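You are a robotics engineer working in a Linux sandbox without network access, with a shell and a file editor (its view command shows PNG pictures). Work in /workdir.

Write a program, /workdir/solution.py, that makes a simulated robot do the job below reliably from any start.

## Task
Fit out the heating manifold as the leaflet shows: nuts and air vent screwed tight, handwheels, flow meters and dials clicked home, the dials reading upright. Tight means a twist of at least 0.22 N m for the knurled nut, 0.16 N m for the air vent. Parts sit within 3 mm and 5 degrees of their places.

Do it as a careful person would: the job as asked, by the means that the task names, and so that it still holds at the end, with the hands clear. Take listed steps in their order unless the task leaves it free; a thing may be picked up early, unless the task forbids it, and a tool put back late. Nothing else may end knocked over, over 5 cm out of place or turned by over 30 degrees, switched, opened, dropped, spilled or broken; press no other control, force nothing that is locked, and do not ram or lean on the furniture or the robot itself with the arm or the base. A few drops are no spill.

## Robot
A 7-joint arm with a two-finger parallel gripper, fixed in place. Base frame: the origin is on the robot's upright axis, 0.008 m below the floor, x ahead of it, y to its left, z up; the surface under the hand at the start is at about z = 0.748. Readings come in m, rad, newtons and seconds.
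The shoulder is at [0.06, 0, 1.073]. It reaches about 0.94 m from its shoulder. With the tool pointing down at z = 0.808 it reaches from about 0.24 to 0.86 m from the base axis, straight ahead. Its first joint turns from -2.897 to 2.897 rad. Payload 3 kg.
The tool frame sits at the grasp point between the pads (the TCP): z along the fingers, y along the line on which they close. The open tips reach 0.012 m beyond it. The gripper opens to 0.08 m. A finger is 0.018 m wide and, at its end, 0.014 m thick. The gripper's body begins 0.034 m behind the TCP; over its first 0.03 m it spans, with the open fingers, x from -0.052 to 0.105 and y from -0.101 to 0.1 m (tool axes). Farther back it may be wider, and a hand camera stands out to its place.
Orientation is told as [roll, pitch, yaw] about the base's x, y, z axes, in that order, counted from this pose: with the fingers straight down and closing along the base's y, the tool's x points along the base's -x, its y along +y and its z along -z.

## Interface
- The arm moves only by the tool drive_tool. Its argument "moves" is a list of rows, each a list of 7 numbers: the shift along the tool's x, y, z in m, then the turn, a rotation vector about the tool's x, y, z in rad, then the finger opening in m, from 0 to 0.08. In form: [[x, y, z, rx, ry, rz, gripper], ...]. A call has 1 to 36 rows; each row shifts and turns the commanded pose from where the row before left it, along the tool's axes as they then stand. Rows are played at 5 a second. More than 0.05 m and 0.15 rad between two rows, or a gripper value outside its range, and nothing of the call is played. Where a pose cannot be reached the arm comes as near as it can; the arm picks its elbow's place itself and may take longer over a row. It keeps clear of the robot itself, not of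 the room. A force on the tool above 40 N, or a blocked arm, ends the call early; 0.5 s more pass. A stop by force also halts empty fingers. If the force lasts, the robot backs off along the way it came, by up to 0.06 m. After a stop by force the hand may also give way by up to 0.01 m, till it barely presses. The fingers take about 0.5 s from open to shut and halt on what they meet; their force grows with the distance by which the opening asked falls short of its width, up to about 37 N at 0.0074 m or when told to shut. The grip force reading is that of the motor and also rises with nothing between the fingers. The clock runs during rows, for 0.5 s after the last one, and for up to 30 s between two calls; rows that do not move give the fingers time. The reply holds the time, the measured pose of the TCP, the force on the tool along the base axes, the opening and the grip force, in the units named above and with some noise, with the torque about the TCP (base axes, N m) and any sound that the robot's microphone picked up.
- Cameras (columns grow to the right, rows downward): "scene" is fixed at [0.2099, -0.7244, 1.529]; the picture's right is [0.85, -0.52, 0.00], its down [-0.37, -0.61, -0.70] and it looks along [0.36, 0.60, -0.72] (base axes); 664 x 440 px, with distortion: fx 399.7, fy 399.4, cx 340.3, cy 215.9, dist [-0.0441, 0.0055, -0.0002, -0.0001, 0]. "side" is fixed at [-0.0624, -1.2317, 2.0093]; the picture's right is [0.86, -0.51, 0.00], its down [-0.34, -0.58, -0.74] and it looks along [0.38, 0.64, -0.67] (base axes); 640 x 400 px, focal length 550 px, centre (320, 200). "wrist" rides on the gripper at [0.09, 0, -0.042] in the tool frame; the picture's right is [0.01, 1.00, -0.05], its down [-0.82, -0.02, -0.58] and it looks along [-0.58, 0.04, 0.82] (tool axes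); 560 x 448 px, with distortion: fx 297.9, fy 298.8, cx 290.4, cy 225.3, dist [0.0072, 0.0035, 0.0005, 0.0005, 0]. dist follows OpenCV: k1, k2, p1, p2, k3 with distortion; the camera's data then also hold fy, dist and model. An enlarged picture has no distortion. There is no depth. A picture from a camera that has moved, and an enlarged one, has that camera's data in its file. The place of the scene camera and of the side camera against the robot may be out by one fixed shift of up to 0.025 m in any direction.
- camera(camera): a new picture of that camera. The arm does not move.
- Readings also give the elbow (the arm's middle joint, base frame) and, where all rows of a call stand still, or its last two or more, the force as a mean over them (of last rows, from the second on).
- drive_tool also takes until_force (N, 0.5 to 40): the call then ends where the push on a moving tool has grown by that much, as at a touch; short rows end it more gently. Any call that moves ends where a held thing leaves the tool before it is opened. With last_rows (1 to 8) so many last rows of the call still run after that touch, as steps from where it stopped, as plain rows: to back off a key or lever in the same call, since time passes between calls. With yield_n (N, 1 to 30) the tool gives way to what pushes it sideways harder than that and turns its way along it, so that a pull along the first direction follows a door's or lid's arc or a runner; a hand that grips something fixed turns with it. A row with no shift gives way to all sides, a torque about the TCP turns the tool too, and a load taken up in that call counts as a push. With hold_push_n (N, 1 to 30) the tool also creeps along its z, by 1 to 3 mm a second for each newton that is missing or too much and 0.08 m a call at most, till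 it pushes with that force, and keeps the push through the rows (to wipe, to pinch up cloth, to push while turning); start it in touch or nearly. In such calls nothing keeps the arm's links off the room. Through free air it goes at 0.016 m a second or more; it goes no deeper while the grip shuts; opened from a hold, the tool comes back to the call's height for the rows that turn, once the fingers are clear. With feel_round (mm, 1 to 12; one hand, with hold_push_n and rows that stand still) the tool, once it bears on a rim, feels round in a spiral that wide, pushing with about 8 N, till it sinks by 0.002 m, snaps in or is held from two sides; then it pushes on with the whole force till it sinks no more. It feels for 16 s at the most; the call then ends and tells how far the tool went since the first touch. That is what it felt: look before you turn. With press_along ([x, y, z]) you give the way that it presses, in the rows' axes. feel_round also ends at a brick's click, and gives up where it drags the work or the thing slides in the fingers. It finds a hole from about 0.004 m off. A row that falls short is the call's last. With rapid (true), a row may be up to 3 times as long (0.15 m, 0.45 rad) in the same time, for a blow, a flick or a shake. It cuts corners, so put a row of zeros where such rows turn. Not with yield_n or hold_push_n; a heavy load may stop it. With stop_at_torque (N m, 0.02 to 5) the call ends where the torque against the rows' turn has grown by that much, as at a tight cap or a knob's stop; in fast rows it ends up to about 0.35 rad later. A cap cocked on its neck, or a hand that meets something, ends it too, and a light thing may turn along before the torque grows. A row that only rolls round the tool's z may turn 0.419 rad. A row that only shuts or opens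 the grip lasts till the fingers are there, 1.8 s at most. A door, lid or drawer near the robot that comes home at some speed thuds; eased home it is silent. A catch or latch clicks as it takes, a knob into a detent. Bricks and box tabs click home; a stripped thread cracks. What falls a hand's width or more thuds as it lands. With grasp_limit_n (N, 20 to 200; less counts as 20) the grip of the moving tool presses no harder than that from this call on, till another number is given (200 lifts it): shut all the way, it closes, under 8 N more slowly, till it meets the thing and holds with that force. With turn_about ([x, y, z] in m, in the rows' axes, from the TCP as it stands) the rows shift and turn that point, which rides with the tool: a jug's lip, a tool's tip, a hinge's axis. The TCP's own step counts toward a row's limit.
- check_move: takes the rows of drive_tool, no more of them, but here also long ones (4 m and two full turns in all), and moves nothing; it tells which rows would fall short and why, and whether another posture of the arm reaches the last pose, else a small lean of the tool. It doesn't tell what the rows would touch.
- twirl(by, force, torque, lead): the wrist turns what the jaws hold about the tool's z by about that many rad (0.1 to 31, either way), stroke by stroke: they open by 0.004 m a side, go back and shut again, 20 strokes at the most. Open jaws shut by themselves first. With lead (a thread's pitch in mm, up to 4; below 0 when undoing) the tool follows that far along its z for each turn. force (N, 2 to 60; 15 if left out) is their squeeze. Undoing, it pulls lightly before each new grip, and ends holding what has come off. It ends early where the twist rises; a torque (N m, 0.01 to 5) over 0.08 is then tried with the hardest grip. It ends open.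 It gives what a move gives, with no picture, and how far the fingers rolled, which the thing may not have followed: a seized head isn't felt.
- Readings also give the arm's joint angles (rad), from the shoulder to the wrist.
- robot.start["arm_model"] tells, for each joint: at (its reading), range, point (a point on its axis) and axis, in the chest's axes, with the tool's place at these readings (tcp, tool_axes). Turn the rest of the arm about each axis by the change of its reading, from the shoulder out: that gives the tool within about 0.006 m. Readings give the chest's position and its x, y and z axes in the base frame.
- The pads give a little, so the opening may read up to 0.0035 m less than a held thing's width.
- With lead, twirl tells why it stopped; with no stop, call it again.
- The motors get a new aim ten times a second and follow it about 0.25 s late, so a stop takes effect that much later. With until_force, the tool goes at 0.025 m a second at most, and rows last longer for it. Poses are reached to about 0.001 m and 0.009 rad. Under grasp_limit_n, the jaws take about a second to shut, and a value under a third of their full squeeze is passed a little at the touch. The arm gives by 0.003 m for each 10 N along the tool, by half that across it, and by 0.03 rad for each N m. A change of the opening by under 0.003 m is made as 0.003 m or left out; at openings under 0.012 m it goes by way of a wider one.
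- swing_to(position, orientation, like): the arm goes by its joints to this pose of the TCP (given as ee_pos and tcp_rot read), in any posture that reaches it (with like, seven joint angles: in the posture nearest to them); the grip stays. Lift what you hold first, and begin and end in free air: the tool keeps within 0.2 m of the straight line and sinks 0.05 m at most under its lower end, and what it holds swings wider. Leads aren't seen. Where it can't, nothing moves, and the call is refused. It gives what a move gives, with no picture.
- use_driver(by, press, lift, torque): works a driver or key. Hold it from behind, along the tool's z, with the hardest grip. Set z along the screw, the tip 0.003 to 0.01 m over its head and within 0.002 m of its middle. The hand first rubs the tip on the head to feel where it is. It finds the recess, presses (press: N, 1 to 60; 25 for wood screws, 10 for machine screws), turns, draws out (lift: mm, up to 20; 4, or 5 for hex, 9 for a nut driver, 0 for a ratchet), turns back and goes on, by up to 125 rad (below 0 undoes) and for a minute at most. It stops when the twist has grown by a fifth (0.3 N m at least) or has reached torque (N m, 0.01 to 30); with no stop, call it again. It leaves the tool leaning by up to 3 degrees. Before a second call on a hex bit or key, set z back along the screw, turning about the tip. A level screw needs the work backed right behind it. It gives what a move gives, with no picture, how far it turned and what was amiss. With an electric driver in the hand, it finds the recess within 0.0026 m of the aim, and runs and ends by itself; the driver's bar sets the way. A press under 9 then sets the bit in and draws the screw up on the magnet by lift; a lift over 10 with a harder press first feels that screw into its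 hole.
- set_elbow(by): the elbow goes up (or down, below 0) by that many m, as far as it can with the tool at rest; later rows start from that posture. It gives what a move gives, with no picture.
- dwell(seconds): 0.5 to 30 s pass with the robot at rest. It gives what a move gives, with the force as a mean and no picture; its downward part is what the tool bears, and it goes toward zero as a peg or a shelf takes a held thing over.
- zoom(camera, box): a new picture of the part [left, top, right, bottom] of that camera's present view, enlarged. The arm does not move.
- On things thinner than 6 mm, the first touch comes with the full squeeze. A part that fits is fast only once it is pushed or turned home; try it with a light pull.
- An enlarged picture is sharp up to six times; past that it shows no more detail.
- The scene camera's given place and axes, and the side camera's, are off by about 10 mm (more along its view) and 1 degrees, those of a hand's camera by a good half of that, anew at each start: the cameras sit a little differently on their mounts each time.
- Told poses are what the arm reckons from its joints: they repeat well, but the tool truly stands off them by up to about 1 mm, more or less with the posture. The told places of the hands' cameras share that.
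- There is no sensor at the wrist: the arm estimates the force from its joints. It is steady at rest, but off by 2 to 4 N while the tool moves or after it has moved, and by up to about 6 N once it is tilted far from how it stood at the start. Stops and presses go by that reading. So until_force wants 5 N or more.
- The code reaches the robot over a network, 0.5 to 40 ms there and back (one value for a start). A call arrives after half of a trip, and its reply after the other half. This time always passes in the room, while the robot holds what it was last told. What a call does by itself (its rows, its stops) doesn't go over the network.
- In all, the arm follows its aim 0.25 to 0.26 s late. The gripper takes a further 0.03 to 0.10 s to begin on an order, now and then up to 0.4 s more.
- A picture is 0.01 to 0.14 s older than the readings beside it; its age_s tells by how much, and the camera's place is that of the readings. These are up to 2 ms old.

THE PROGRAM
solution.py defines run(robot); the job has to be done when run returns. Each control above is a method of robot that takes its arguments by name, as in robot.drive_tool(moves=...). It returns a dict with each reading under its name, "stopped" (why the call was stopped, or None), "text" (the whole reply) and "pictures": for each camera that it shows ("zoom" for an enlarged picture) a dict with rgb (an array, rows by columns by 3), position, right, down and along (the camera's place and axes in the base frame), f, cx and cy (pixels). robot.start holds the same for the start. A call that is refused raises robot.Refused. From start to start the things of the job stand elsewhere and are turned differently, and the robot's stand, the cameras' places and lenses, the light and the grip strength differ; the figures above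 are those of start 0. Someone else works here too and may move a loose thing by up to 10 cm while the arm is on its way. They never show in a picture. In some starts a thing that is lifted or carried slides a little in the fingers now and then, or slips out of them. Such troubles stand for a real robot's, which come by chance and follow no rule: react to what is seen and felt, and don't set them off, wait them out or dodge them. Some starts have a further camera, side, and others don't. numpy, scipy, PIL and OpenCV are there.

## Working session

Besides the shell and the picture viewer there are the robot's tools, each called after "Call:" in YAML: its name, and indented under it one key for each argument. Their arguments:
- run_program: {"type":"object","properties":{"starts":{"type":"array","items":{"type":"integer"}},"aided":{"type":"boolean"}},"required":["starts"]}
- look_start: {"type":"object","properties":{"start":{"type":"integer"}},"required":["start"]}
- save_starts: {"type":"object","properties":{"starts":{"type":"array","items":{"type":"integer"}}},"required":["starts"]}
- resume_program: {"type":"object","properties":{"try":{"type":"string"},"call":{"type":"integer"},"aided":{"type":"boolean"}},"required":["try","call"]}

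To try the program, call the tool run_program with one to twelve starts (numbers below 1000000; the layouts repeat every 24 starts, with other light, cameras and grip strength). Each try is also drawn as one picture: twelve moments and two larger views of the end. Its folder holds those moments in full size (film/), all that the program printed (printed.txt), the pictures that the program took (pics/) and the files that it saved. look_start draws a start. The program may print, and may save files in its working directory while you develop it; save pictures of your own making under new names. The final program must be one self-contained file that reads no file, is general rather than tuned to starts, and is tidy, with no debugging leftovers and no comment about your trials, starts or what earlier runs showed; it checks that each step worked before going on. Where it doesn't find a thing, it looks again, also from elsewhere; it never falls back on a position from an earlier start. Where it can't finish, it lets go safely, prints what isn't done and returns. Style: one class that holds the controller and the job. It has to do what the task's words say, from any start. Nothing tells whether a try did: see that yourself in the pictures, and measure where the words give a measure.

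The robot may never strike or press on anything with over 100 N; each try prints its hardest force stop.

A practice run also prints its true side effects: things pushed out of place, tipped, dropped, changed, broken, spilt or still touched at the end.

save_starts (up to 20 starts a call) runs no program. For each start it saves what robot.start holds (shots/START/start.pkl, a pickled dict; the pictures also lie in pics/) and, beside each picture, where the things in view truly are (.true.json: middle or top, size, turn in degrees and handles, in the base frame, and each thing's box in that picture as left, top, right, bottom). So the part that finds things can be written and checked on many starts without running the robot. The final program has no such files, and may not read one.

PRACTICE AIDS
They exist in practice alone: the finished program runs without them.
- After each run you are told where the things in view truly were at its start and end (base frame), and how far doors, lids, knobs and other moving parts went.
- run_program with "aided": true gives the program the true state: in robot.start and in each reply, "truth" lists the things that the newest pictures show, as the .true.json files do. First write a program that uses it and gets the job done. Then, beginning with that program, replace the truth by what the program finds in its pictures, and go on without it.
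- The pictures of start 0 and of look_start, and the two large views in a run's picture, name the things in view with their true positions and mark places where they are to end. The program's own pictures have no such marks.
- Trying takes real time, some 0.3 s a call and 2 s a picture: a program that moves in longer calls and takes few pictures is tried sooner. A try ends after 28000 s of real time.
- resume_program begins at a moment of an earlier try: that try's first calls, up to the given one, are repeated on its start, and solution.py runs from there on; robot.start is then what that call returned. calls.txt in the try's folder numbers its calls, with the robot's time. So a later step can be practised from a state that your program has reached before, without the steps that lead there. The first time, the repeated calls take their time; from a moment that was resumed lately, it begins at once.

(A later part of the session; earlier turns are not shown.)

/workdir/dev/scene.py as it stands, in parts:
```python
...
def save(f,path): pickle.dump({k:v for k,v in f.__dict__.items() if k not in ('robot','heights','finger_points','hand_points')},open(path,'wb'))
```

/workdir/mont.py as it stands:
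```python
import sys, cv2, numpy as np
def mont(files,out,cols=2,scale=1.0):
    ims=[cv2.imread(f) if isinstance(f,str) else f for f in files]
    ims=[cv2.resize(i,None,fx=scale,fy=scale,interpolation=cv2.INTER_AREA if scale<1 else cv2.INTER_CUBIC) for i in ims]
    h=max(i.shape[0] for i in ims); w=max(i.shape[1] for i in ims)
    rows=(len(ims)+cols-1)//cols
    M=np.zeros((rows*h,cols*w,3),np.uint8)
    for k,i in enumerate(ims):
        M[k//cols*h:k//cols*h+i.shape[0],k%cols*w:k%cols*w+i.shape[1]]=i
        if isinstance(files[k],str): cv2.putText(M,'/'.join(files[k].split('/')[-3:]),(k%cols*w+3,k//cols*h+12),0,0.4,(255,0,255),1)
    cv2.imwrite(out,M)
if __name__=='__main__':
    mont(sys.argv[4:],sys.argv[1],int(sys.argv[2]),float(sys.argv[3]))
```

View /workdir/tmp/leaflets.png

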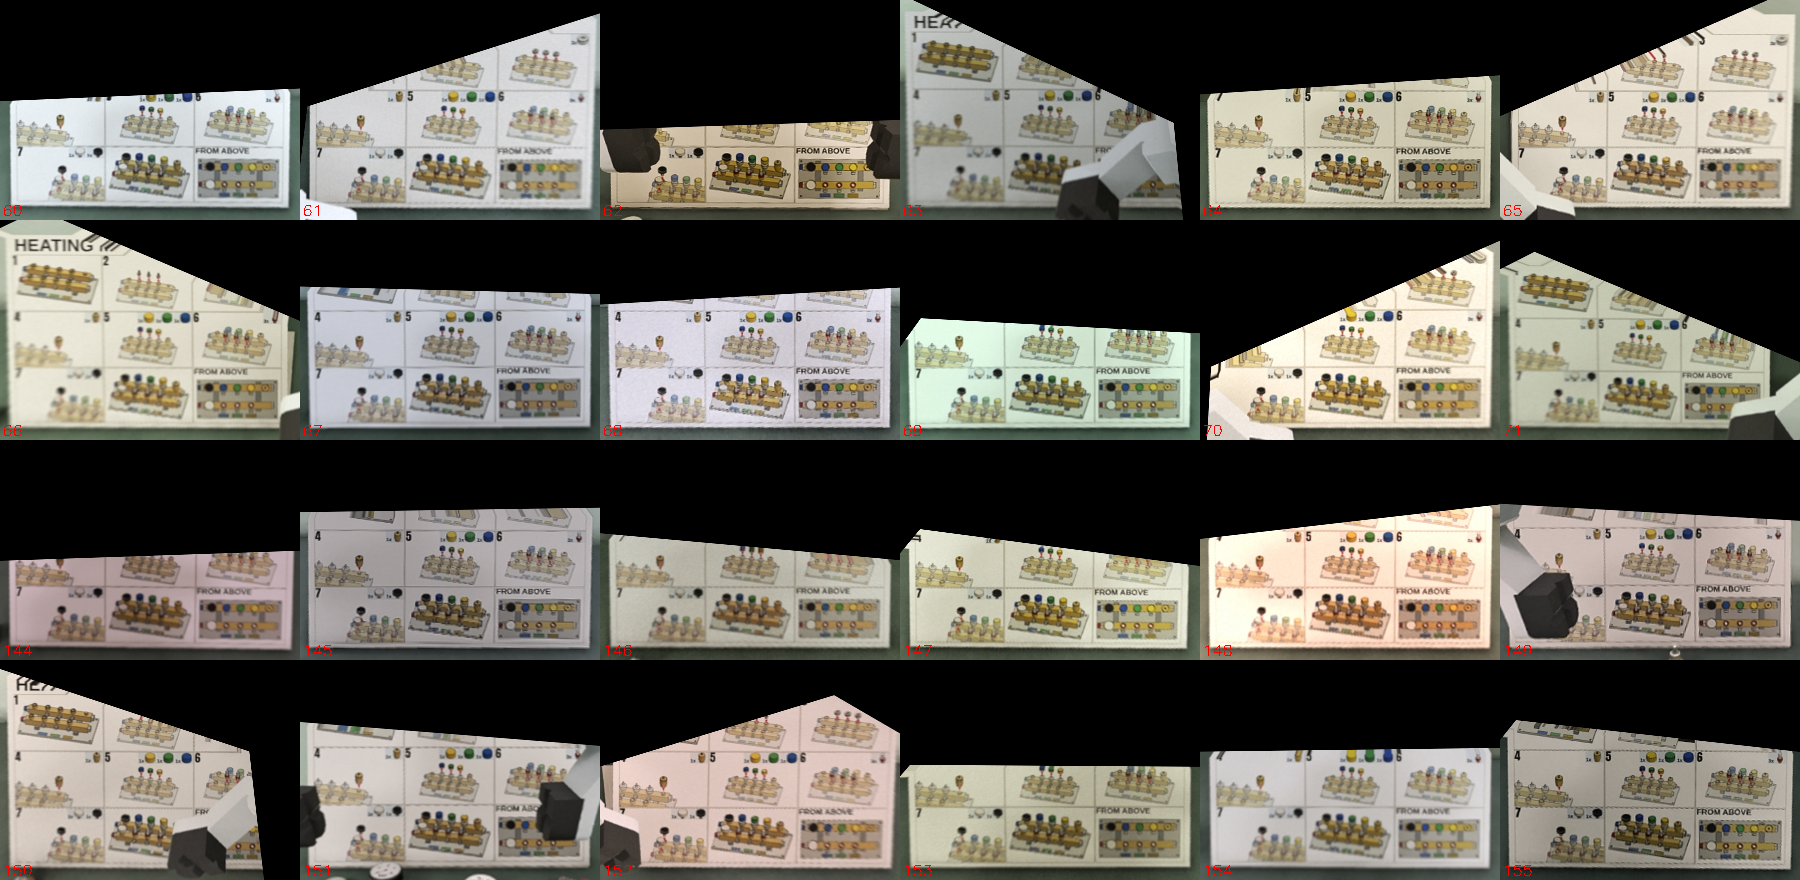

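Call:
run_program:
  starts: [168,169,170,171,172,173,174,175,176,177,178,179]

```text
start 168: the program ran to its end; ended at 1084 s after 359 calls; force stops 0; side effects: none; picture: runs/060_start168/film.png
truly, at the start (base frame, m): valve insert middle [0.727, 0.046, 0.77], turned -150.0 degrees; valve insert middle [0.79, 0.072, 0.77], turned 141.0 degrees; valve insert middle [0.605, 0.261, 0.77], turned 123.0 degrees; knurled nut middle [0.798, 0.294, 0.755], turned 23.0 degrees; knurled nut middle [0.504, 0.197, 0.755], turned 8.0 degrees; knurled nut middle [0.847, 0.111, 0.755], turned 170.0 degrees; blue handwheel middle [0.561, -0.478, 0.759], turned -93.0 degrees; green handwheel middle [0.578, -0.319, 0.759], turned -96.0 degrees; yellow handwheel middle [0.548, -0.397, 0.759], turned -95.0 degrees; flow meter middle [0.472, -0.283, 0.759], turned 150.0 degrees; flow meter middle [0.744, -0.178, 0.759], turned 139.0 degrees; flow meter middle [0.475, -0.503, 0.759], turned 11.0 degrees; pressure gauge middle [0.55, 0.108, 0.767], turned 68.0 degrees; dial thermometer middle [0.354, -0.475, 0.767], turned -15.0 degrees; air vent middle [0.486, -0.377, 0.764], turned -106.0 degrees
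truly, at the end (base frame, m): valve insert middle [0.648, -0.165, 0.831], turned -175.0 degrees; valve insert middle [0.655, -0.105, 0.831], turned 144.0 degrees; valve insert middle [0.662, -0.046, 0.831], turned 174.0 degrees; knurled nut middle [0.655, -0.106, 0.823], turned -18.0 degrees; knurled nut middle [0.662, -0.046, 0.823], turned 17.0 degrees; knurled nut middle [0.649, -0.165, 0.823], turned 175.0 degrees; blue handwheel middle [0.662, -0.046, 0.854], turned -154.0 degrees; green handwheel middle [0.655, -0.106, 0.854], turned 151.0 degrees; yellow handwheel middle [0.649, -0.165, 0.854], turned 164.0 degrees; flow meter middle [0.569, -0.156, 0.836], turned -160.0 degrees; flow meter middle [0.576, -0.097, 0.836], turned -100.0 degrees; flow meter middle [0.583, -0.037, 0.836], turned 102.0 degrees; pressure gauge middle [0.669, 0.016, 0.828], turned -97.0 degrees; dial thermometer middle [0.59, 0.025, 0.828], turned -96.0 degrees; air vent middle [0.642, -0.227, 0.836], turned 18.0 degrees; valve block middle [0.687, 0.196, 0.757], turned -110.0 degrees

start 169: the program ran to its end; ended at 1153 s after 369 calls; force stops 0; side effects: none; picture: runs/060_start169/film.png
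truly, at the start (base frame, m): valve insert middle [0.787, 0.322, 0.764], turned -65.0 degrees; valve insert middle [0.599, 0.378, 0.764], turned 126.0 degrees; valve insert middle [0.752, 0.378, 0.764], turned -39.0 degrees; knurled nut middle [0.773, 0.259, 0.75], turned 62.0 degrees; knurled nut middle [0.576, 0.551, 0.75], turned -128.0 degrees; knurled nut middle [0.489, 0.337, 0.75], turned -116.0 degrees; blue handwheel middle [0.492, -0.118, 0.753], turned -90.0 degrees; green handwheel middle [0.62, -0.113, 0.753], turned -105.0 degrees; yellow handwheel middle [0.587, -0.182, 0.753], turned -74.0 degrees; flow meter middle [0.882, -0.254, 0.753], turned 47.0 degrees; flow meter middle [0.809, 0.018, 0.753], turned -82.0 degrees; flow meter middle [0.886, -0.204, 0.753], turned -105.0 degrees; pressure gauge middle [0.773, 0.138, 0.761], turned 21.0 degrees; dial thermometer middle [0.54, -0.266, 0.761], turned 102.0 degrees; air vent middle [0.461, -0.246, 0.758], turned -92.0 degrees; meter block middle [0.735, -0.206, 0.766], turned -57.0 degrees
truly, at the end (base frame, m): valve insert middle [0.668, 0.141, 0.821], turned -59.0 degrees; valve insert middle [0.674, 0.085, 0.821], turned -116.0 degrees; valve insert middle [0.661, 0.197, 0.821], turned -33.0 degrees; knurled nut middle [0.674, 0.085, 0.813], turned 119.0 degrees; knurled nut middle [0.668, 0.141, 0.813], turned -97.0 degrees; knurled nut middle [0.661, 0.197, 0.813], turned -107.0 degrees; blue handwheel middle [0.661, 0.197, 0.842], turned -152.0 degrees; green handwheel middle [0.668, 0.141, 0.842], turned -83.0 degrees; yellow handwheel middle [0.674, 0.085, 0.842], turned 4.0 degrees; flow meter middle [0.6, 0.076, 0.826], turned -170.0 degrees; flow meter middle [0.587, 0.188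, 0.826], turned 127.0 degrees; flow meter middle [0.593, 0.132, 0.826], turned -81.0 degrees; pressure gauge middle [0.655, 0.255, 0.818], turned -84.0 degrees; dial thermometer middle [0.58, 0.246, 0.818], turned -84.0 degrees; air vent middle [0.681, 0.027, 0.825], turned 97.0 degrees; valve block middle [0.67, 0.51, 0.766], turned -78.0 degrees

start 170: the program ran to its end; ended at 1210 s after 402 calls; force stops 0; side effects: none; picture: runs/060_start170/film.png
truly, at the start (base frame, m): valve insert middle [0.646, 0.242, 0.761], turned -124.0 degrees; valve insert middle [0.831, 0.191, 0.761], turned 76.0 degrees; valve insert middle [0.839, 0.281, 0.761], turned 36.0 degrees; knurled nut middle [0.629, -0.188, 0.744], turned 9.0 degrees; knurled nut middle [0.511, 0.086, 0.744], turned 93.0 degrees; knurled nut middle [0.628, 0.391, 0.744], turned -176.0 degrees; blue handwheel middle [0.765, 0.141, 0.748], turned -59.0 degrees; green handwheel middle [0.639, -0.26, 0.748], turned -90.0 degrees; yellow handwheel middle [0.656, -0.348, 0.748], turned -66.0 degrees; flow meter middle [0.849, -0.35, 0.749], turned -36.0 degrees; flow meter middle [0.57, -0.334, 0.749], turned -153.0 degrees; flow meter middle [0.536, -0.443, 0.749], turned 1.0 degrees; pressure gauge middle [0.562, 0.289, 0.757], turned -63.0 degrees; dial thermometer middle [0.863, -0.239, 0.757], turned -174.0 degrees; air vent middle [0.506, -0.229, 0.753], turned -106.0 degrees
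truly, at the end (base frame, m): valve insert middle [0.711, -0.02, 0.824], turned 140.0 degrees; valve insert middle [0.707, 0.043, 0.824], turned -129.0 degrees; valve insert middle [0.703, 0.106, 0.824], turned -126.0 degrees; knurled nut middle [0.711, -0.02, 0.816], turned -37.0 degrees; knurled nut middle [0.707, 0.043, 0.816], turned 83.0 degrees; knurled nut middle [0.703, 0.107, 0.816], turned -176.0 degrees; blue handwheel middle [0.703, 0.107, 0.849], turned 117.0 degrees; green handwheel middle [0.707, 0.043, 0.849], turned -44.0 degrees; yellow handwheel middle [0.711, -0.02, 0.849], turned -146.0 degrees; flow meter middle [0.627, -0.025, 0.83], turned 168.0 degrees; flow meter middle [0.623, 0.038, 0.83], turned -47.0 degrees; flow meter middle [0.619, 0.101, 0.83], turned 131.0 degrees; pressure gauge middle [0.699, 0.172, 0.821], turned -86.0 degrees; dial thermometer middle [0.615, 0.167, 0.821], turned -86.0 degrees; air vent middle [0.715, -0.085, 0.829], turned 0.0 degrees; valve block middle [0.737, 0.385, 0.746], turned -77.0 degrees

start 171: the program ran to its end; ended at 1436 s after 461 calls; force stops 0; side effects: none; picture: runs/060_start171/film.png
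truly, at the start (base frame, m): valve insert middle [0.337, 0.813, 0.768], turned -133.0 degrees; valve insert middle [0.277, 0.443, 0.768], turned 141.0 degrees; valve insert middle [0.512, 0.653, 0.768], turned -135.0 degrees; knurled nut middle [0.599, 0.567, 0.752], turned 74.0 degrees; knurled nut middle [0.721, 0.199, 0.752], turned -39.0 degrees; knurled nut middle [0.193, 0.574, 0.752], turned 4.0 degrees; blue handwheel middle [0.177, 0.702, 0.756], turned -50.0 degrees; green handwheel middle [0.722, 0.115, 0.756], turned -14.0 degrees; yellow handwheel middle [0.687, 0.259, 0.756], turned -45.0 degrees; flow meter middle [0.72, 0.457, 0.756], turned 34.0 degrees; flow meter middle [0.901, 0.085, 0.756], turned -7.0 degrees; flow meter middle [0.773, -0.025, 0.756], turned -42.0 degrees; pressure gauge middle [0.468, 0.763, 0.765], turned -168.0 degrees; dial thermometer middle [0.455, 0.344, 0.765], turned -11.0 degrees; air vent middle [0.644, 0.187, 0.761], turned 31.0 degrees; valve block middle [0.324, 0.693, 0.754], turned -64.0 degrees
truly, at the end (base frame, m): valve insert middle [0.622, 0.402, 0.831], turned -41.0 degrees; valve insert middle [0.534, 0.489, 0.831], turned 146.0 degrees; valve insert middle [0.578, 0.445, 0.831], turned -119.0 degrees; knurled nut middle [0.622, 0.402, 0.823], turned 64.0 degrees; knurled nut middle [0.578, 0.445, 0.823], turned -3.0 degrees; knurled nut middle [0.534, 0.489, 0.823], turned 140.0 degrees; blue handwheel middle [0.534, 0.489, 0.855], turned -44.0 degrees; green handwheel middle [0.578, 0.445, 0.855], turned -49.0 degrees; yellow handwheel middle [0.622, 0.402, 0.855], turned -13.0 degrees; flow meter middle [0.564, 0.343, 0.836], turned -105.0 degrees; flow meter middle [0.52, 0.387, 0.836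], turned -106.0 degrees; flow meter middle [0.476, 0.431, 0.836], turned -139.0 degrees; pressure gauge middle [0.489, 0.535, 0.828], turned -45.0 degrees; dial thermometer middle [0.43, 0.476, 0.828], turned -45.0 degrees; air vent middle [0.668, 0.356, 0.835], turned 137.0 degrees; valve block middle [0.324, 0.693, 0.754], turned -64.0 degrees

start 172: the program ran to its end; ended at 1183 s after 430 calls; force stops 0; side effects: none; picture: runs/060_start172/film.png
truly, at the start (base frame, m): valve insert middle [0.836, 0.417, 0.756], turned -88.0 degrees; valve insert middle [0.736, 0.138, 0.756], turned 135.0 degrees; valve insert middle [0.581, 0.413, 0.756], turned -106.0 degrees; knurled nut middle [0.488, 0.004, 0.741], turned 179.0 degrees; knurled nut middle [0.473, -0.073, 0.741], turned -3.0 degrees; knurled nut middle [0.731, 0.247, 0.741], turned -53.0 degrees; blue handwheel middle [0.609, -0.162, 0.745], turned -97.0 degrees; green handwheel middle [0.57, -0.217, 0.745], turned -101.0 degrees; yellow handwheel middle [0.587, 0.356, 0.745], turned -110.0 degrees; flow meter middle [0.836, -0.255, 0.745], turned -91.0 degrees; flow meter middle [0.512, -0.14, 0.745], turned -114.0 degrees; flow meter middle [0.745, -0.052, 0.745], turned 99.0 degrees; pressure gauge middle [0.502, 0.161, 0.753], turned -50.0 degrees; dial thermometer middle [0.44, -0.283, 0.753], turned -4.0 degrees; air vent middle [0.425, -0.169, 0.749], turned -140.0 degrees; meter block middle [0.723, -0.209, 0.743], turned -61.0 degrees
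truly, at the end (base frame, m): valve insert middle [0.661, 0.052, 0.814], turned 37.0 degrees; valve insert middle [0.663, 0.11, 0.814], turned 118.0 degrees; valve insert middle [0.664, 0.168, 0.814], turned 78.0 degrees; knurled nut middle [0.664, 0.168, 0.807], turned -32.0 degrees; knurled nut middle [0.663, 0.11, 0.807], turned 59.0 degrees; knurled nut middle [0.661, 0.052, 0.807], turned -108.0 degrees; blue handwheel middle [0.664, 0.168, 0.837], turned -78.0 degrees; green handwheel middle [0.663, 0.11, 0.837], turned -146.0 degrees; yellow handwheel middle [0.661, 0.052, 0.837], turned -19.0 degrees; flow meter middle [0.584, 0.054, 0.82], turned -88.0 degrees; flow meter middle [0.587, 0.17, 0.82], turned 149.0 degrees; flow meter middle [0.585, 0.112, 0.82], turned 52.0 degrees; pressure gauge middle [0.666, 0.228, 0.812], turned -91.0 degrees; dial thermometer middle [0.588, 0.23, 0.812], turned -92.0 degrees; air vent middle [0.66, -0.008, 0.819], turned 111.0 degrees; valve block middle [0.692, 0.46, 0.743], turned -116.0 degrees

start 173: the program ran to its end; ended at 1263 s after 456 calls; force stops 0; side effects: none; picture: runs/060_start173/film.png
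truly, at the start (base frame, m): valve insert middle [0.612, 0.554, 0.77], turned -56.0 degrees; valve insert middle [0.803, 0.136, 0.77], turned 119.0 degrees; valve insert middle [0.525, 0.519, 0.77], turned -139.0 degrees; knurled nut middle [0.574, 0.45, 0.754], turned 59.0 degrees; knurled nut middle [0.761, 0.292, 0.754], turned -74.0 degrees; knurled nut middle [0.439, 0.309, 0.754], turned 49.0 degrees; blue handwheel middle [0.622, -0.148, 0.757], turned -100.0 degrees; green handwheel middle [0.531, -0.141, 0.757], turned -63.0 degrees; yellow handwheel middle [0.554, -0.211, 0.757], turned -102.0 degrees; flow meter middle [0.702, -0.232, 0.758], turned 42.0 degrees; flow meter middle [0.61, -0.342, 0.758], turned 87.0 degrees; flow meter middle [0.87, -0.096, 0.758], turned -107.0 degrees; pressure gauge middle [0.502, 0.234, 0.766], turned -91.0 degrees; dial thermometer middle [0.467, -0.065, 0.766], turned -123.0 degrees; air vent middle [0.87, -0.303, 0.763], turned -14.0 degrees
truly, at the end (base frame, m): valve insert middle [0.682, 0.098, 0.832], turned -61.0 degrees; valve insert middle [0.689, 0.036, 0.832], turned -111.0 degrees; valve insert middle [0.676, 0.159, 0.832], turned -144.0 degrees; knurled nut middle [0.683, 0.098, 0.824], turned 21.0 degrees; knurled nut middle [0.689, 0.036, 0.824], turned 10.0 degrees; knurled nut middle [0.676, 0.16, 0.824], turned 125.0 degrees; blue handwheel middle [0.676, 0.16, 0.856], turned -173.0 degrees; green handwheel middle [0.682, 0.098, 0.856], turned -97.0 degrees; yellow handwheel middle [0.689, 0.036, 0.856], turned -114.0 degrees; flow meter middle [0.6, 0.089, 0.838], turned -103.0 degrees; flow meter middle [0.594, 0.151, 0.838], turned 157.0 degrees; flow meter middle [0.606, 0.028, 0.838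], turned -54.0 degrees; pressure gauge middle [0.67, 0.223, 0.829], turned -84.0 degrees; dial thermometer middle [0.587, 0.215, 0.829], turned -84.0 degrees; air vent middle [0.695, -0.028, 0.837], turned 48.0 degrees; valve block middle [0.653, 0.412, 0.755], turned -119.0 degrees

start 174: the program ran to its end; ended at 940 s after 311 calls; force stops 0; side effects: none; picture: runs/060_start174/film.png
truly, at the start (base frame, m): valve insert middle [0.813, 0.238, 0.772], turned 93.0 degrees; valve insert middle [0.669, 0.349, 0.772], turned -107.0 degrees; valve insert middle [0.609, 0.413, 0.772], turned -165.0 degrees; knurled nut middle [0.816, 0.343, 0.757], turned 2.0 degrees; knurled nut middle [0.519, 0.168, 0.757], turned -41.0 degrees; knurled nut middle [0.693, -0.162, 0.757], turned -43.0 degrees; blue handwheel middle [0.531, 0.307, 0.76], turned -69.0 degrees; green handwheel middle [0.7, -0.112, 0.76], turned -81.0 degrees; yellow handwheel middle [0.713, -0.281, 0.76], turned -53.0 degrees; flow meter middle [0.611, -0.333, 0.761], turned 29.0 degrees; flow meter middle [0.682, -0.344, 0.761], turned -74.0 degrees; flow meter middle [0.622, -0.184, 0.761], turned -50.0 degrees; pressure gauge middle [0.827, 0.439, 0.769], turned 130.0 degrees; dial thermometer middle [0.645, -0.411, 0.769], turned -146.0 degrees; air vent middle [0.864, -0.321, 0.765], turned -73.0 degrees
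truly, at the end (base frame, m): valve insert middle [0.747, 0.038, 0.831], turned 110.0 degrees; valve insert middle [0.739, 0.154, 0.83], turned -48.0 degrees; valve insert middle [0.743, 0.096, 0.83], turned -168.0 degrees; knurled nut middle [0.887, 0.371, 0.757], turned -1.0 degrees; knurled nut middle [0.739, 0.154, 0.823], turned 23.0 degrees; knurled nut middle [0.743, 0.096, 0.823], turned 84.0 degrees; blue handwheel middle [0.531, 0.307, 0.76], turned -69.0 degrees; green handwheel middle [0.7, -0.112, 0.76], turned -81.0 degrees; yellow handwheel middle [0.713, -0.281, 0.76], turned -53.0 degrees; flow meter middle [0.611, -0.333, 0.761], turned 29.0 degrees; flow meter middle [0.682, -0.344, 0.761], turned -74.0 degrees; flow meter middle [0.622, -0.184, 0.761], turned -50.0 degrees; pressure gauge middle [0.827, 0.439, 0.769], turned 130.0 degrees; dial thermometer middle [0.645, -0.411, 0.769], turned -146.0 degrees; air vent middle [0.864, -0.321, 0.765], turned -73.0 degrees; meter block middle [0.789, -0.207, 0.774], turned -86.0 degrees
Stopped because no knurled nut was found that the fingers can get at. Not fitted: knurled nut, air vent, blue handwheel, green handwheel, yellow handwheel, flow meter, flow meter, flow meter, pressure gauge, thermometer.

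start 175: the program ran to its end; ended at 1171 s after 369 calls; force stops 0; side effects: none; picture: runs/060_start175/film.png
truly, at the start (base frame, m): valve insert middle [0.715, 0.433, 0.758], turned -28.0 degrees; valve insert middle [0.344, 0.417, 0.758], turned -123.0 degrees; valve insert middle [0.402, 0.424, 0.758], turned -129.0 degrees; knurled nut middle [0.406, 0.362, 0.743], turned -3.0 degrees; knurled nut middle [0.748, 0.334, 0.743], turned -160.0 degrees; knurled nut middle [0.439, -0.105, 0.743], turned 132.0 degrees; blue handwheel middle [0.499, 0.523, 0.746], turned -88.0 degrees; green handwheel middle [0.487, -0.045, 0.746], turned -45.0 degrees; yellow handwheel middle [0.547, -0.101, 0.746], turned -86.0 degrees; flow meter middle [0.482, -0.272, 0.747], turned -74.0 degrees; flow meter middle [0.758, 0.003, 0.747], turned 105.0 degrees; flow meter middle [0.781, -0.102, 0.747], turned -43.0 degrees; pressure gauge middle [0.749, 0.259, 0.755], turned -92.0 degrees; dial thermometer middle [0.724, 0.135, 0.755], turned 95.0 degrees; air vent middle [0.76, -0.304, 0.751], turned 106.0 degrees; meter block middle [0.634, -0.126, 0.744], turned -119.0 degrees
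truly, at the end (base frame, m): valve insert middle [0.631, 0.106, 0.817], turned -11.0 degrees; valve insert middle [0.625, 0.164, 0.817], turned -106.0 degrees; valve insert middle [0.62, 0.223, 0.817], turned -123.0 degrees; knurled nut middle [0.621, 0.223, 0.81], turned -151.0 degrees; knurled nut middle [0.631, 0.106, 0.81], turned 50.0 degrees; knurled nut middle [0.626, 0.165, 0.81], turned -58.0 degrees; blue handwheel middle [0.621, 0.223, 0.84], turned -48.0 degrees; green handwheel middle [0.626, 0.165, 0.84], turned -79.0 degrees; yellow handwheel middle [0.631, 0.106, 0.84], turned 5.0 degrees; flow meter middle [0.542, 0.216, 0.822], turned 156.0 degrees; flow meter middle [0.552, 0.099, 0.822], turned -125.0 degrees; flow meter middle [0.547, 0.158, 0.822], turned 178.0 degrees; pressure gauge middle [0.615, 0.284, 0.814], turned -85.0 degrees; dial thermometer middle [0.537, 0.277, 0.814], turned -85.0 degrees; air vent middle [0.636, 0.045, 0.822], turned -91.0 degrees; valve block middle [0.602, 0.523, 0.744], turned -60.0 degrees

start 176: the program ran to its end; ended at 1295 s after 411 calls; force stops 2, the hardest at 40 N; side effects: none; picture: runs/060_start176/film.png
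truly, at the start (base frame, m): valve insert middle [0.619, -0.129, 0.767], turned 115.0 degrees; valve insert middle [0.683, 0.054, 0.767], turned -70.0 degrees; valve insert middle [0.84, -0.271, 0.767], turned -72.0 degrees; knurled nut middle [0.884, -0.037, 0.752], turned -41.0 degrees; knurled nut middle [0.767, -0.338, 0.752], turned -29.0 degrees; knurled nut middle [0.671, -0.116, 0.752], turned -153.0 degrees; blue handwheel middle [0.168, -0.558, 0.756], turned -136.0 degrees; green handwheel middle [0.277, -0.573, 0.756], turned -109.0 degrees; yellow handwheel middle [0.323, -0.563, 0.756], turned -132.0 degrees; flow meter middle [0.15, -0.709, 0.756], turned 1.0 degrees; flow meter middle [0.242, -0.523, 0.756], turned 90.0 degrees; flow meter middle [0.223, -0.743, 0.756], turned 15.0 degrees; pressure gauge middle [0.545, -0.49, 0.764], turned 94.0 degrees; dial thermometer middle [0.124, -0.589, 0.764], turned 77.0 degrees; air vent middle [0.06, -0.658, 0.76], turned 136.0 degrees
truly, at the end (base frame, m): valve insert middle [0.566, -0.38, 0.823], turned 120.0 degrees; valve insert middle [0.525, -0.419, 0.823], turned -63.0 degrees; valve insert middle [0.485, -0.457, 0.823], turned -89.0 degrees; knurled nut middle [0.485, -0.458, 0.816], turned 16.0 degrees; knurled nut middle [0.526, -0.419, 0.816], turned -134.0 degrees; knurled nut middle [0.566, -0.38, 0.816], turned 104.0 degrees; blue handwheel middle [0.566, -0.38, 0.845], turned -63.0 degrees; green handwheel middle [0.526, -0.419, 0.845], turned -85.0 degrees; yellow handwheel middle [0.485, -0.458, 0.845], turned 59.0 degrees; flow meter middle [0.515, -0.326, 0.828], turned 129.0 degrees; flow meter middle [0.474, -0.364, 0.828], turned -178.0 degrees; flow meter middle [0.433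, -0.403, 0.828], turned -144.0 degrees; pressure gauge middle [0.609, -0.34, 0.821], turned -137.0 degrees; dial thermometer middle [0.557, -0.286, 0.821], turned -136.0 degrees; air vent middle [0.443, -0.498, 0.828], turned 149.0 degrees; valve block middle [0.814, -0.203, 0.754], turned 176.0 degrees

start 177: the program ran to its end; ended at 1474 s after 482 calls; force stops 0; side effects: none; picture: runs/060_start177/film.png
truly, at the start (base frame, m): valve insert middle [0.557, 0.21, 0.77], turned -68.0 degrees; valve insert middle [0.668, 0.26, 0.77], turned -30.0 degrees; valve insert middle [0.821, -0.01, 0.77], turned 90.0 degrees; knurled nut middle [0.493, -0.209, 0.756], turned -164.0 degrees; knurled nut middle [0.483, 0.103, 0.756], turned -51.0 degrees; knurled nut middle [0.604, 0.175, 0.756], turned -102.0 degrees; blue handwheel middle [0.606, -0.486, 0.759], turned -57.0 degrees; green handwheel middle [0.481, -0.354, 0.759], turned -79.0 degrees; yellow handwheel middle [0.55, -0.335, 0.759], turned -96.0 degrees; flow meter middle [0.766, -0.257, 0.759], turned 111.0 degrees; flow meter middle [0.809, -0.126, 0.759], turned 81.0 degrees; flow meter middle [0.778, -0.206, 0.759], turned -43.0 degrees; pressure gauge middle [0.736, 0.069, 0.767], turned -10.0 degrees; dial thermometer middle [0.414, -0.329, 0.767], turned -106.0 degrees; air vent middle [0.636, -0.628, 0.763], turned -85.0 degrees
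truly, at the end (base frame, m): valve insert middle [0.687, -0.082, 0.826], turned -63.0 degrees; valve insert middle [0.675, -0.192, 0.826], turned -76.0 degrees; valve insert middle [0.681, -0.137, 0.826], turned 106.0 degrees; knurled nut middle [0.676, -0.192, 0.818], turned 76.0 degrees; knurled nut middle [0.681, -0.137, 0.818], turned -19.0 degrees; knurled nut middle [0.687, -0.082, 0.818], turned 155.0 degrees; blue handwheel middle [0.687, -0.082, 0.847], turned 5.0 degrees; green handwheel middle [0.681, -0.137, 0.847], turned -113.0 degrees; yellow handwheel middle [0.676, -0.192, 0.847], turned -150.0 degrees; flow meter middle [0.614, -0.074, 0.83], turned 128.0 degrees; flow meter middle [0.608, -0.129, 0.83], turned -157.0 degrees; flow meter middle [0.602, -0.184, 0.83], turned -157.0 degrees; pressure gauge middle [0.693, -0.025, 0.823], turned -96.0 degrees; dial thermometer middle [0.62, -0.017, 0.823], turned -95.0 degrees; air vent middle [0.67, -0.249, 0.83], turned 97.0 degrees; valve block middle [0.791, 0.192, 0.757], turned -134.0 degrees

start 178: the program ran to its end; ended at 1356 s after 471 calls; force stops 1, the hardest at 40 N; side effects: none; picture: runs/060_start178/film.png
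truly, at the start (base frame, m): valve insert middle [0.493, 0.03, 0.759], turned 2.0 degrees; valve insert middle [0.519, 0.288, 0.759], turned -112.0 degrees; valve insert middle [0.551, 0.376, 0.759], turned 145.0 degrees; knurled nut middle [0.824, 0.324, 0.743], turned -134.0 degrees; knurled nut middle [0.433, 0.118, 0.743], turned -80.0 degrees; knurled nut middle [0.802, 0.134, 0.743], turned -167.0 degrees; blue handwheel middle [0.59, -0.476, 0.747], turned -98.0 degrees; green handwheel middle [0.577, -0.371, 0.747], turned -103.0 degrees; yellow handwheel middle [0.599, -0.287, 0.747], turned -128.0 degrees; flow meter middle [0.504, -0.244, 0.747], turned 128.0 degrees; flow meter middle [0.683, -0.563, 0.747], turned 151.0 degrees; flow meter middle [0.764, -0.227, 0.747], turned 43.0 degrees; pressure gauge middle [0.868, 0.218, 0.756], turned 171.0 degrees; dial thermometer middle [0.784, -0.075, 0.756], turned 169.0 degrees; air vent middle [0.516, -0.337, 0.752], turned -104.0 degrees
truly, at the end (base frame, m): valve insert middle [0.677, -0.153, 0.819], turned -1.0 degrees; valve insert middle [0.688, -0.034, 0.819], turned -106.0 degrees; valve insert middle [0.682, -0.094, 0.819], turned 129.0 degrees; knurled nut middle [0.677, -0.153, 0.811], turned -180.0 degrees; knurled nut middle [0.682, -0.093, 0.811], turned -143.0 degrees; knurled nut middle [0.687, -0.034, 0.811], turned -103.0 degrees; blue handwheel middle [0.687, -0.034, 0.842], turned -47.0 degrees; green handwheel middle [0.682, -0.093, 0.842], turned -105.0 degrees; yellow handwheel middle [0.677, -0.153, 0.842], turned -16.0 degrees; flow meter middle [0.603, -0.086, 0.824], turned -47.0 degrees; flow meter middle [0.608, -0.027, 0.824], turned -108.0 degrees; flow meter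 middle [0.598, -0.146, 0.824], turned -157.0 degrees; pressure gauge middle [0.693, 0.027, 0.816], turned -95.0 degrees; dial thermometer middle [0.614, 0.034, 0.816], turned -95.0 degrees; air vent middle [0.671, -0.214, 0.823], turned 63.0 degrees; valve block middle [0.715, 0.258, 0.745], turned -70.0 degrees

start 179: the program ran to its end; ended at 1120 s after 387 calls; force stops 0; side effects: none; picture: runs/060_start179/film.png
truly, at the start (base frame, m): valve insert middle [0.334, 0.834, 0.76], turned -82.0 degrees; valve insert middle [0.364, 0.772, 0.76], turned 140.0 degrees; valve insert middle [0.42, 0.324, 0.76], turned 55.0 degrees; knurled nut middle [0.603, 0.531, 0.745], turned 107.0 degrees; knurled nut middle [0.259, 0.53, 0.745], turned 162.0 degrees; knurled nut middle [0.343, 0.601, 0.745], turned -22.0 degrees; blue handwheel middle [0.771, 0.158, 0.748], turned -68.0 degrees; green handwheel middle [0.648, 0.284, 0.748], turned -77.0 degrees; yellow handwheel middle [0.697, 0.22, 0.748], turned -45.0 degrees; flow meter middle [0.549, 0.15, 0.749], turned -86.0 degrees; flow meter middle [0.62, 0.191, 0.749], turned -137.0 degrees; flow meter middle [0.757, 0.258, 0.748], turned 147.0 degrees; pressure gauge middle [0.138, 0.562, 0.757], turned 87.0 degrees; dial thermometer middle [0.644, 0.096, 0.757], turned 42.0 degrees; air vent middle [0.881, 0.109, 0.753], turned 49.0 degrees
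truly, at the end (base frame, m): valve insert middle [0.601, 0.43, 0.819], turned 10.0 degrees; valve insert middle [0.558, 0.47, 0.819], turned 123.0 degrees; valve insert middle [0.515, 0.51, 0.819], turned 60.0 degrees; knurled nut middle [0.602, 0.43, 0.812], turned -133.0 degrees; knurled nut middle [0.515, 0.51, 0.812], turned 121.0 degrees; knurled nut middle [0.558, 0.47, 0.812], turned -32.0 degrees; blue handwheel middle [0.515, 0.51, 0.842], turned -73.0 degrees; green handwheel middle [0.558, 0.47, 0.842], turned -35.0 degrees; yellow handwheel middle [0.602, 0.43, 0.842], turned -46.0 degrees; flow meter middle [0.461, 0.452, 0.825], turned 143.0 degrees; flow meter middle [0.505, 0.412, 0.825], turned -99.0 degrees; flow meter middle [0.548, 0.372, 0.825], turned -105.0 degrees; pressure gauge middle [0.47, 0.552, 0.817], turned -43.0 degrees; dial thermometer middle [0.416, 0.494, 0.817], turned -42.0 degrees; air vent middle [0.646, 0.389, 0.824], turned -76.0 degrees; valve block middle [0.377, 0.699, 0.746], turned 4.0 degrees
```

View /workdir/runs/060_start174/film.png

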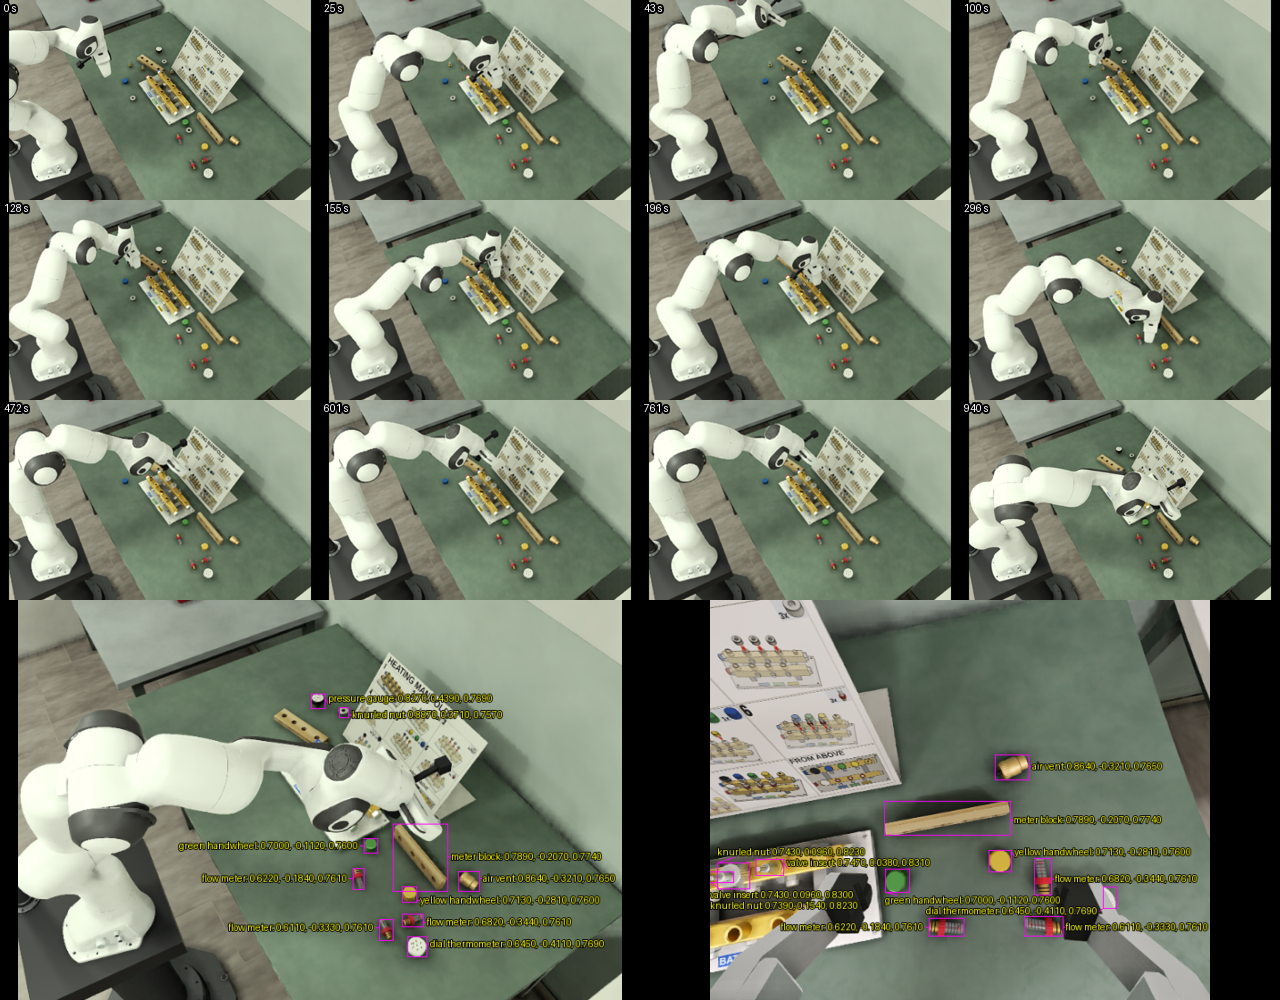

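```bash
cd /workdir && awk '{printf "%s:%s%s ", $1, substr($4,1,2), (NR%10==0? "("$2")":"")}' runs/060_start174/calls.txt; echo; ls runs/060_start174/pics | grep png | tr '\n' ' '; cat dev/scene.py dev/load.py
```

```text
1:sw 2:dr 3:ca 4:sw 5:dr 6:ca 7:sw 8:dr 9:ca 10:sw(17.8) 11:dr 12:ca 13:sw 14:dr 15:ca 16:sw 17:dr 18:ca 19:sw 20:dr(29.8) 21:ca 22:sw 23:sw 24:dr 25:ca 26:sw 27:sw 28:dr 29:ca 30:sw(42.6) 31:dr 32:ca 33:sw 34:dr 35:ca 36:sw 37:dr 38:ca 39:sw 40:dr(52.9) 41:ca 42:sw 43:dr 44:ca 45:sw 46:dr 47:dr 48:ca 49:dr 50:dr(102.9) 51:dr 52:dr 53:sw 54:dr 55:dr 56:dr 57:dr 58:dr 59:sw 60:dr(121.0) 61:dr 62:ca 63:dr 64:dr 65:dr 66:dr 67:sw 68:dr 69:dr 70:dr(140.4) 71:dr 72:dr 73:sw 74:dr 75:dr 76:ca 77:dr 78:dr 79:dr 80:dr(158.9) 81:sw 82:dr 83:dr 84:dr 85:dr 86:dr 87:sw 88:dr 89:dr 90:ca(176.1) 91:dr 92:dr 93:dr 94:dr 95:sw 96:dr 97:dr 98:dr 99:dr 100:dr(201.5) 101:tw 102:dr 103:tw 104:dr 105:dr 106:sw 107:dr 108:dr 109:ca 110:dr(292.0) 111:dr 112:dr 113:dr 114:sw 115:dr 116:dr 117:dr 118:dr 119:dr 120:tw(374.0) 121:dr 122:tw 123:dr 124:dr 125:sw 126:sw 127:dr 128:dr 129:ca 130:dr(460.0) 131:dr 132:dr 133:dr 134:dr 135:sw 136:dr 137:ca 138:sw 139:dr 140:ca(476.4) 141:sw 142:dr 143:ca 144:sw 145:dr 146:ca 147:sw 148:dr 149:ca 150:sw(494.4) 151:sw 152:dr 153:ca 154:sw 155:sw 156:dr 157:dr 158:ca 159:dr 160:dr(544.8) 161:dr 162:dr 163:dr 164:sw 165:dr 166:ca 167:sw 168:dr 169:ca 170:sw(557.6) 171:dr 172:ca 173:sw 174:dr 175:ca 176:sw 177:dr 178:ca 179:sw 180:dr(568.3) 181:ca 182:sw 183:dr 184:ca 185:sw 186:dr 187:ca 188:sw 189:dr 190:ca(607.6) 191:sw 192:dr 193:ca 194:sw 195:dr 196:ca 197:sw 198:dr 199:ca 200:sw(651.6) 201:dr 202:ca 203:sw 204:dr 205:ca 206:sw 207:dr 208:ca 209:sw 210:dr(660.6) 211:ca 212:sw 213:dr 214:ca 215:sw 216:sw 217:dr 218:ca 219:sw 220:sw(712.2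) 221:dr 222:ca 223:sw 224:dr 225:ca 226:sw 227:dr 228:ca 229:sw 230:dr(721.1) 231:ca 232:sw 233:dr 234:ca 235:sw 236:dr 237:ca 238:sw 239:dr 240:ca(761.9) 241:sw 242:dr 243:ca 244:sw 245:dr 246:ca 247:sw 248:dr 249:ca 250:sw(773.0) 251:dr 252:ca 253:sw 254:dr 255:ca 256:sw 257:dr 258:ca 259:sw 260:dr(816.2) 261:ca 262:sw 263:dr 264:ca 265:sw 266:dr 267:ca 268:sw 269:dr 270:ca(830.2) 271:sw 272:sw 273:dr 274:ca 275:sw 276:sw 277:dr 278:ca 279:sw 280:dr(877.5) 281:ca 282:sw 283:dr 284:ca 285:sw 286:dr 287:ca 288:sw 289:dr 290:ca(885.5) 291:sw 292:dr 293:ca 294:sw 295:dr 296:ca 297:sw 298:dr 299:ca 300:sw(928.1) 301:dr 302:ca 303:sw 304:dr 305:ca 306:sw 307:dr 308:ca 309:sw 310:dr(940.4) 311:ca 
000_scene.png 000_side.png 000_wrist.png 004_wrist.png 007_wrist.png 011_wrist.png 015_wrist.png 018_wrist.png 022_wrist.png 025_wrist.png 030_wrist.png 035_wrist.png 039_wrist.png 042_wrist.png 046_wrist.png 049_wrist.png 053_wrist.png 058_wrist.png 076_wrist.png 093_wrist.png 110_wrist.png 133_wrist.png 157_wrist.png 166_wrist.png 169_wrist.png 172_wrist.png 175_wrist.png 178_wrist.png 183_wrist.png 189_wrist.png 197_wrist.png 200_wrist.png 203_wrist.png 207_wrist.png 210_wrist.png 213_wrist.png 217_wrist.png 220_wrist.png 223_wrist.png 226_wrist.png 229_wrist.png 232_wrist.png 236_wrist.png 239_wrist.png 242_wrist.png 245_wrist.png 248_wrist.png 252_wrist.png 257_wrist.png 260_wrist.png 263_wrist.png 266_wrist.png 269_wrist.png 272_wrist.png 276_wrist.png 279_wrist.png 282_wrist.png 285_wrist.png 288_wrist.png 291_wrist.png 295_wrist.png 298_wrist.png 301_wrist.png 304_wrist.png 307_wrist.png 311_wrist.png 316_wrist.png 319_wrist.png 322_wrist.png 325_wrist.png 328_wrist.png 331_wrist.png 335_wrist.png 338_wrist.png 341_wrist.png 344_wrist.png 347_wrist.png 350_wrist.png exec(open('/workdir/dev/load.py').read())
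import collections,copy
STEPS=[(k,(x,REAR)) for k in ('valve insert','knurled nut') for x in CIRCUITS]+[('air vent',(VENT_X,REAR))]+[(k,(x,REAR)) for k,x in zip(WHEEL_COLOURS,CIRCUITS)]+[('flow meter',(x,FRONT)) for x in CIRCUITS]+[(k,(DIAL_X,y)) for k,y in zip(DIALS,(REAR,FRONT))]
def goal_of(f,i): k,st=STEPS[i]; return Record(kind=k,foot=f.on_manifold([*st,KINDS[k].home]),axis=Z,tilt=0,short=0)
def scene(pkl,n):
    f=ManifoldFitter(Record(start=reading([.5,0,1],DOWN,.08))); f.__dict__.update(pickle.load(open(pkl,'rb')))
    for i in range(n):
        g=goal_of(f,i); f.fitted.append(g); p=next((p for p in f.parts if p.kind==g.kind),None); f.parts=[q for q in f.parts if q is not p]
    return f,goal_of(f,n)
def lay(f,kind,tilt,pose):
    pose=np.array(pose,float); (foot,),(axis,)=f.resting(kind,tilt,pose[None]); return Record(kind=kind,tilt=tilt,pose=pose,foot=foot,axis=axis,edges=1)
def save(f,path): pickle.dump({k:v for k,v in f.__dict__.items() if k not in ('robot','heights','finger_points','hand_points')},open(path,'wb'))
import glob,sys,pickle,time,os
sys.path[:0]=['/workdir']
os.environ.setdefault('OPENBLAS_NUM_THREADS','1')
SRC=''.join(open(f).read() for f in sorted(glob.glob('/workdir/src/*.py')))
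open('/workdir/tmp/all.py','w').write(SRC)
exec(compile(SRC,'/workdir/tmp/all.py','exec'))
from mont import mont
np.set_printoptions(precision=2,suppress=True,linewidth=200)
def kind_of(t): return {'dial thermometer':'thermometer'}.get(t['name'],t['name'])
def reading(p,R,o,q=None): return {'ee_pos':p,'tcp_rot':Rotation.from_matrix(R@DOWN).as_euler('xyz'),'opening':o,'joint angles':q if q is not None else np.zeros(7),'stopped':None,'pictures':{'wrist':{'position':p+R@[.087,0,-.043],'along':R@[-.58,0,.82]}}}
def draw(f,v,parts,k=1,solids=()):
    im=cv2.resize(v.rgb[...,::-1],None,fx=k,fy=k,interpolation=cv2.INTER_CUBIC)
    for p in parts:
        P=f.outline(v,p.kind,p.foot,p.axis)[0]; q=np.int32((project(v,P[in_picture(v,P)])+.5)*k); im[q[:,1],q[:,0]]=(255,0,255)
    for s in solids:
        cv2.drawContours(im,[c*k for c in cv2.findContours(np.uint8(silhouette(v,[s])),0,1)[0]],-1,(0,0,255))
    return im
def events(run,what=None):
    for e in pickle.load(open(f'/workdir/runs/{run}/events.pkl','rb')):
        if what is None or e['what'] in what: yield e
def restore(run,e):
    f=ManifoldFitter.__new__(ManifoldFitter); f.finger_points=box_points(FINGER,4.6)*MM; f.hand_points=box_points(HAND,10)*MM; f.heights=None; f.__dict__.update(e['state'])
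    pic=dict(e['pic']); pic['rgb']=cv2.imread(pic_file(run,pic['n']))[...,::-1].copy()
    return f,f.view_of(pic)
def pic_file(run,n):
    N=[int(l.split()[0]) for l in open(f'/workdir/runs/{run}/trace.txt') if l.startswith('      ') and l.split()[0].isdigit() and l.split()[2] in ('camera','zoom')]
    F=sorted(glob.glob(f'/workdir/runs/{run}/pics/*.png'),key=lambda f:int(os.path.basename(f).split('_')[0]))
    return F[len(F)-len(N)+N.index(n)]
```

```bash
cd /workdir && python - <<'E'
from PIL import Image
import numpy as np
d='runs/060_start174/pics/'
ims=[np.array(Image.open(d+n+'_wrist.png').convert('RGB')) for n in ('035','157','169','189','200','220')]
Image.fromarray(np.vstack([np.hstack(ims[:3]),np.hstack(ims[3:])])).save('tmp/a.png')
E
cat runs/060_start174/pics/157_wrist.json | head -c 900; echo; cat runs/060_start174/pics/189_wrist.json | head -c 900; echo; grep -A8 -E "STEP 5" runs/054_start150/trace.txt | grep -v err | cut -c1-200;  grep -E "plan knu" runs/054_start150/trace.txt runs/0*_start6/trace.txt runs/0*_start30/trace.txt
```

```text
{"position": [0.8158, 0.343, 0.9333], "right": [0.3399, -0.9382, -0.0651], "down": [-0.9379, -0.3434, 0.0513], "along": [-0.0706, 0.0435, -0.9966], "f": 281.8, "cx": 279.6, "cy": 220.1, "fy": 279.9, "dist": [0.063, -0.008, -0.0003, -0.0004, 0], "model": "radial", "age_s": 0.02}
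{"position": [0.8021, 0.353, 0.9069], "right": [0.3246, -0.944, -0.059], "down": [-0.8923, -0.3264, 0.312], "along": [-0.3138, -0.0487, -0.9482], "f": 281.8, "cx": 279.6, "cy": 220.1, "fy": 279.9, "dist": [0.063, -0.008, -0.0003, -0.0004, 0], "model": "radial", "age_s": 0.023}
STEP 5 knurled nut (60, 40) after call 132 t 442.4
      133 445.0 swing_to [0.18, 0.58, 0.12, 1.47, -0.02, 0.74, -2.67] 0.03 > [ 803.6  215.  1023.2] F [0.9, -0.4, -0.4] Mz -0.11 o 0.0434 0.0  
      134 446.4 swing_to [0.65, 0.84, -0.29, 1.34, 0.31, 0.47, -3.23] 0.06 > [817.  341.6 944.8] F [0.7, 0.2, 0.0] Mz -0.29 o 0.0434 0.0  
      135 447.3 drive_tool 2 [0. 0. 0. 0. 0. 0.] > [816.7 342.3 945. ] F [0.3, 0.1, 0.8] Mz -0.36 o 0.0434 0.1  
      136 449.1 drive_tool 6 [-98.5  -2.7  57.7   0.    0.    0. ] > [762.4 324.7 846.2] F [0.0, 0.1, 0.0] Mz -0.23 o 0.0434 0.0  
      137 449.1 camera wrist >
   inspect knurled nut 0 moved [-0.5  0.1  0. ] e1.46 c5.7 10
   plan knurled nut [-250.6  131.9    0. ] room 4 pitch 30 level 12 to (0, 0)
runs/054_start150/trace.txt:   plan knurled nut [ -89.4 -186.     0. ] room 5 pitch 0 level 12 to seat
runs/054_start150/trace.txt:   plan knurled nut [262.7 -27.4   0. ] room 4 pitch 0 level 20 to seat
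runs/054_start150/trace.txt:   plan knurled nut [-250.6  131.9    0. ] room 4 pitch 30 level 12 to (0, 0)
runs/054_start150/trace.txt:   plan knurled nut [ -93.3 -237.5    0. ] room 5 pitch 0 level 12 to seat
runs/016_start6/trace.txt:   plan knurled nut [ -89.5 -186.1    0. ] room 3 pitch 0 level 8 to seat
runs/016_start6/trace.txt:   plan knurled nut [261.8 -27.5   0. ] room 2 pitch 0 level 20 to seat
runs/016_start6/trace.txt:   plan knurled nut [-250.1  131.8    0. ] room 2 pitch 20 level 8 to (0, 0)
runs/016_start6/trace.txt:   plan knurled nut [ 197.4 -238.6    0. ] room 3 pitch 0 level 8 to seat
runs/018_start6/trace.txt:   plan knurled nut [ -89.3 -185.8    0. ] room 5 pitch 0 level 12 to seat
runs/018_start6/trace.txt:   plan knurled nut [261.8 -27.3   0. ] room 4 pitch 0 level 20 to seat
runs/018_start6/trace.txt:   plan knurled nut [-250.6  131.6    0. ] room 4 pitch 30 level 12 to (0, 0)
runs/018_start6/trace.txt:   plan knurled nut [-113.7 -237.6    0. ] room 5 pitch 0 level 12 to seat
runs/022_start30/trace.txt:   plan knurled nut [ -89.5 -185.2    0. ] room 5 pitch 0 level 12 to seat
runs/022_start30/trace.txt:   plan knurled nut [261.8 -27.9   0. ] room 4 pitch 0 level 20 to seat
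runs/022_start30/trace.txt:   plan knurled nut [-250.1  131.7    0. ] room 4 pitch 30 level 12 to (0, 0)
runs/022_start30/trace.txt:   plan knurled nut [ -92.6 -236.8    0. ] room 5 pitch 0 level 12 to seat
```

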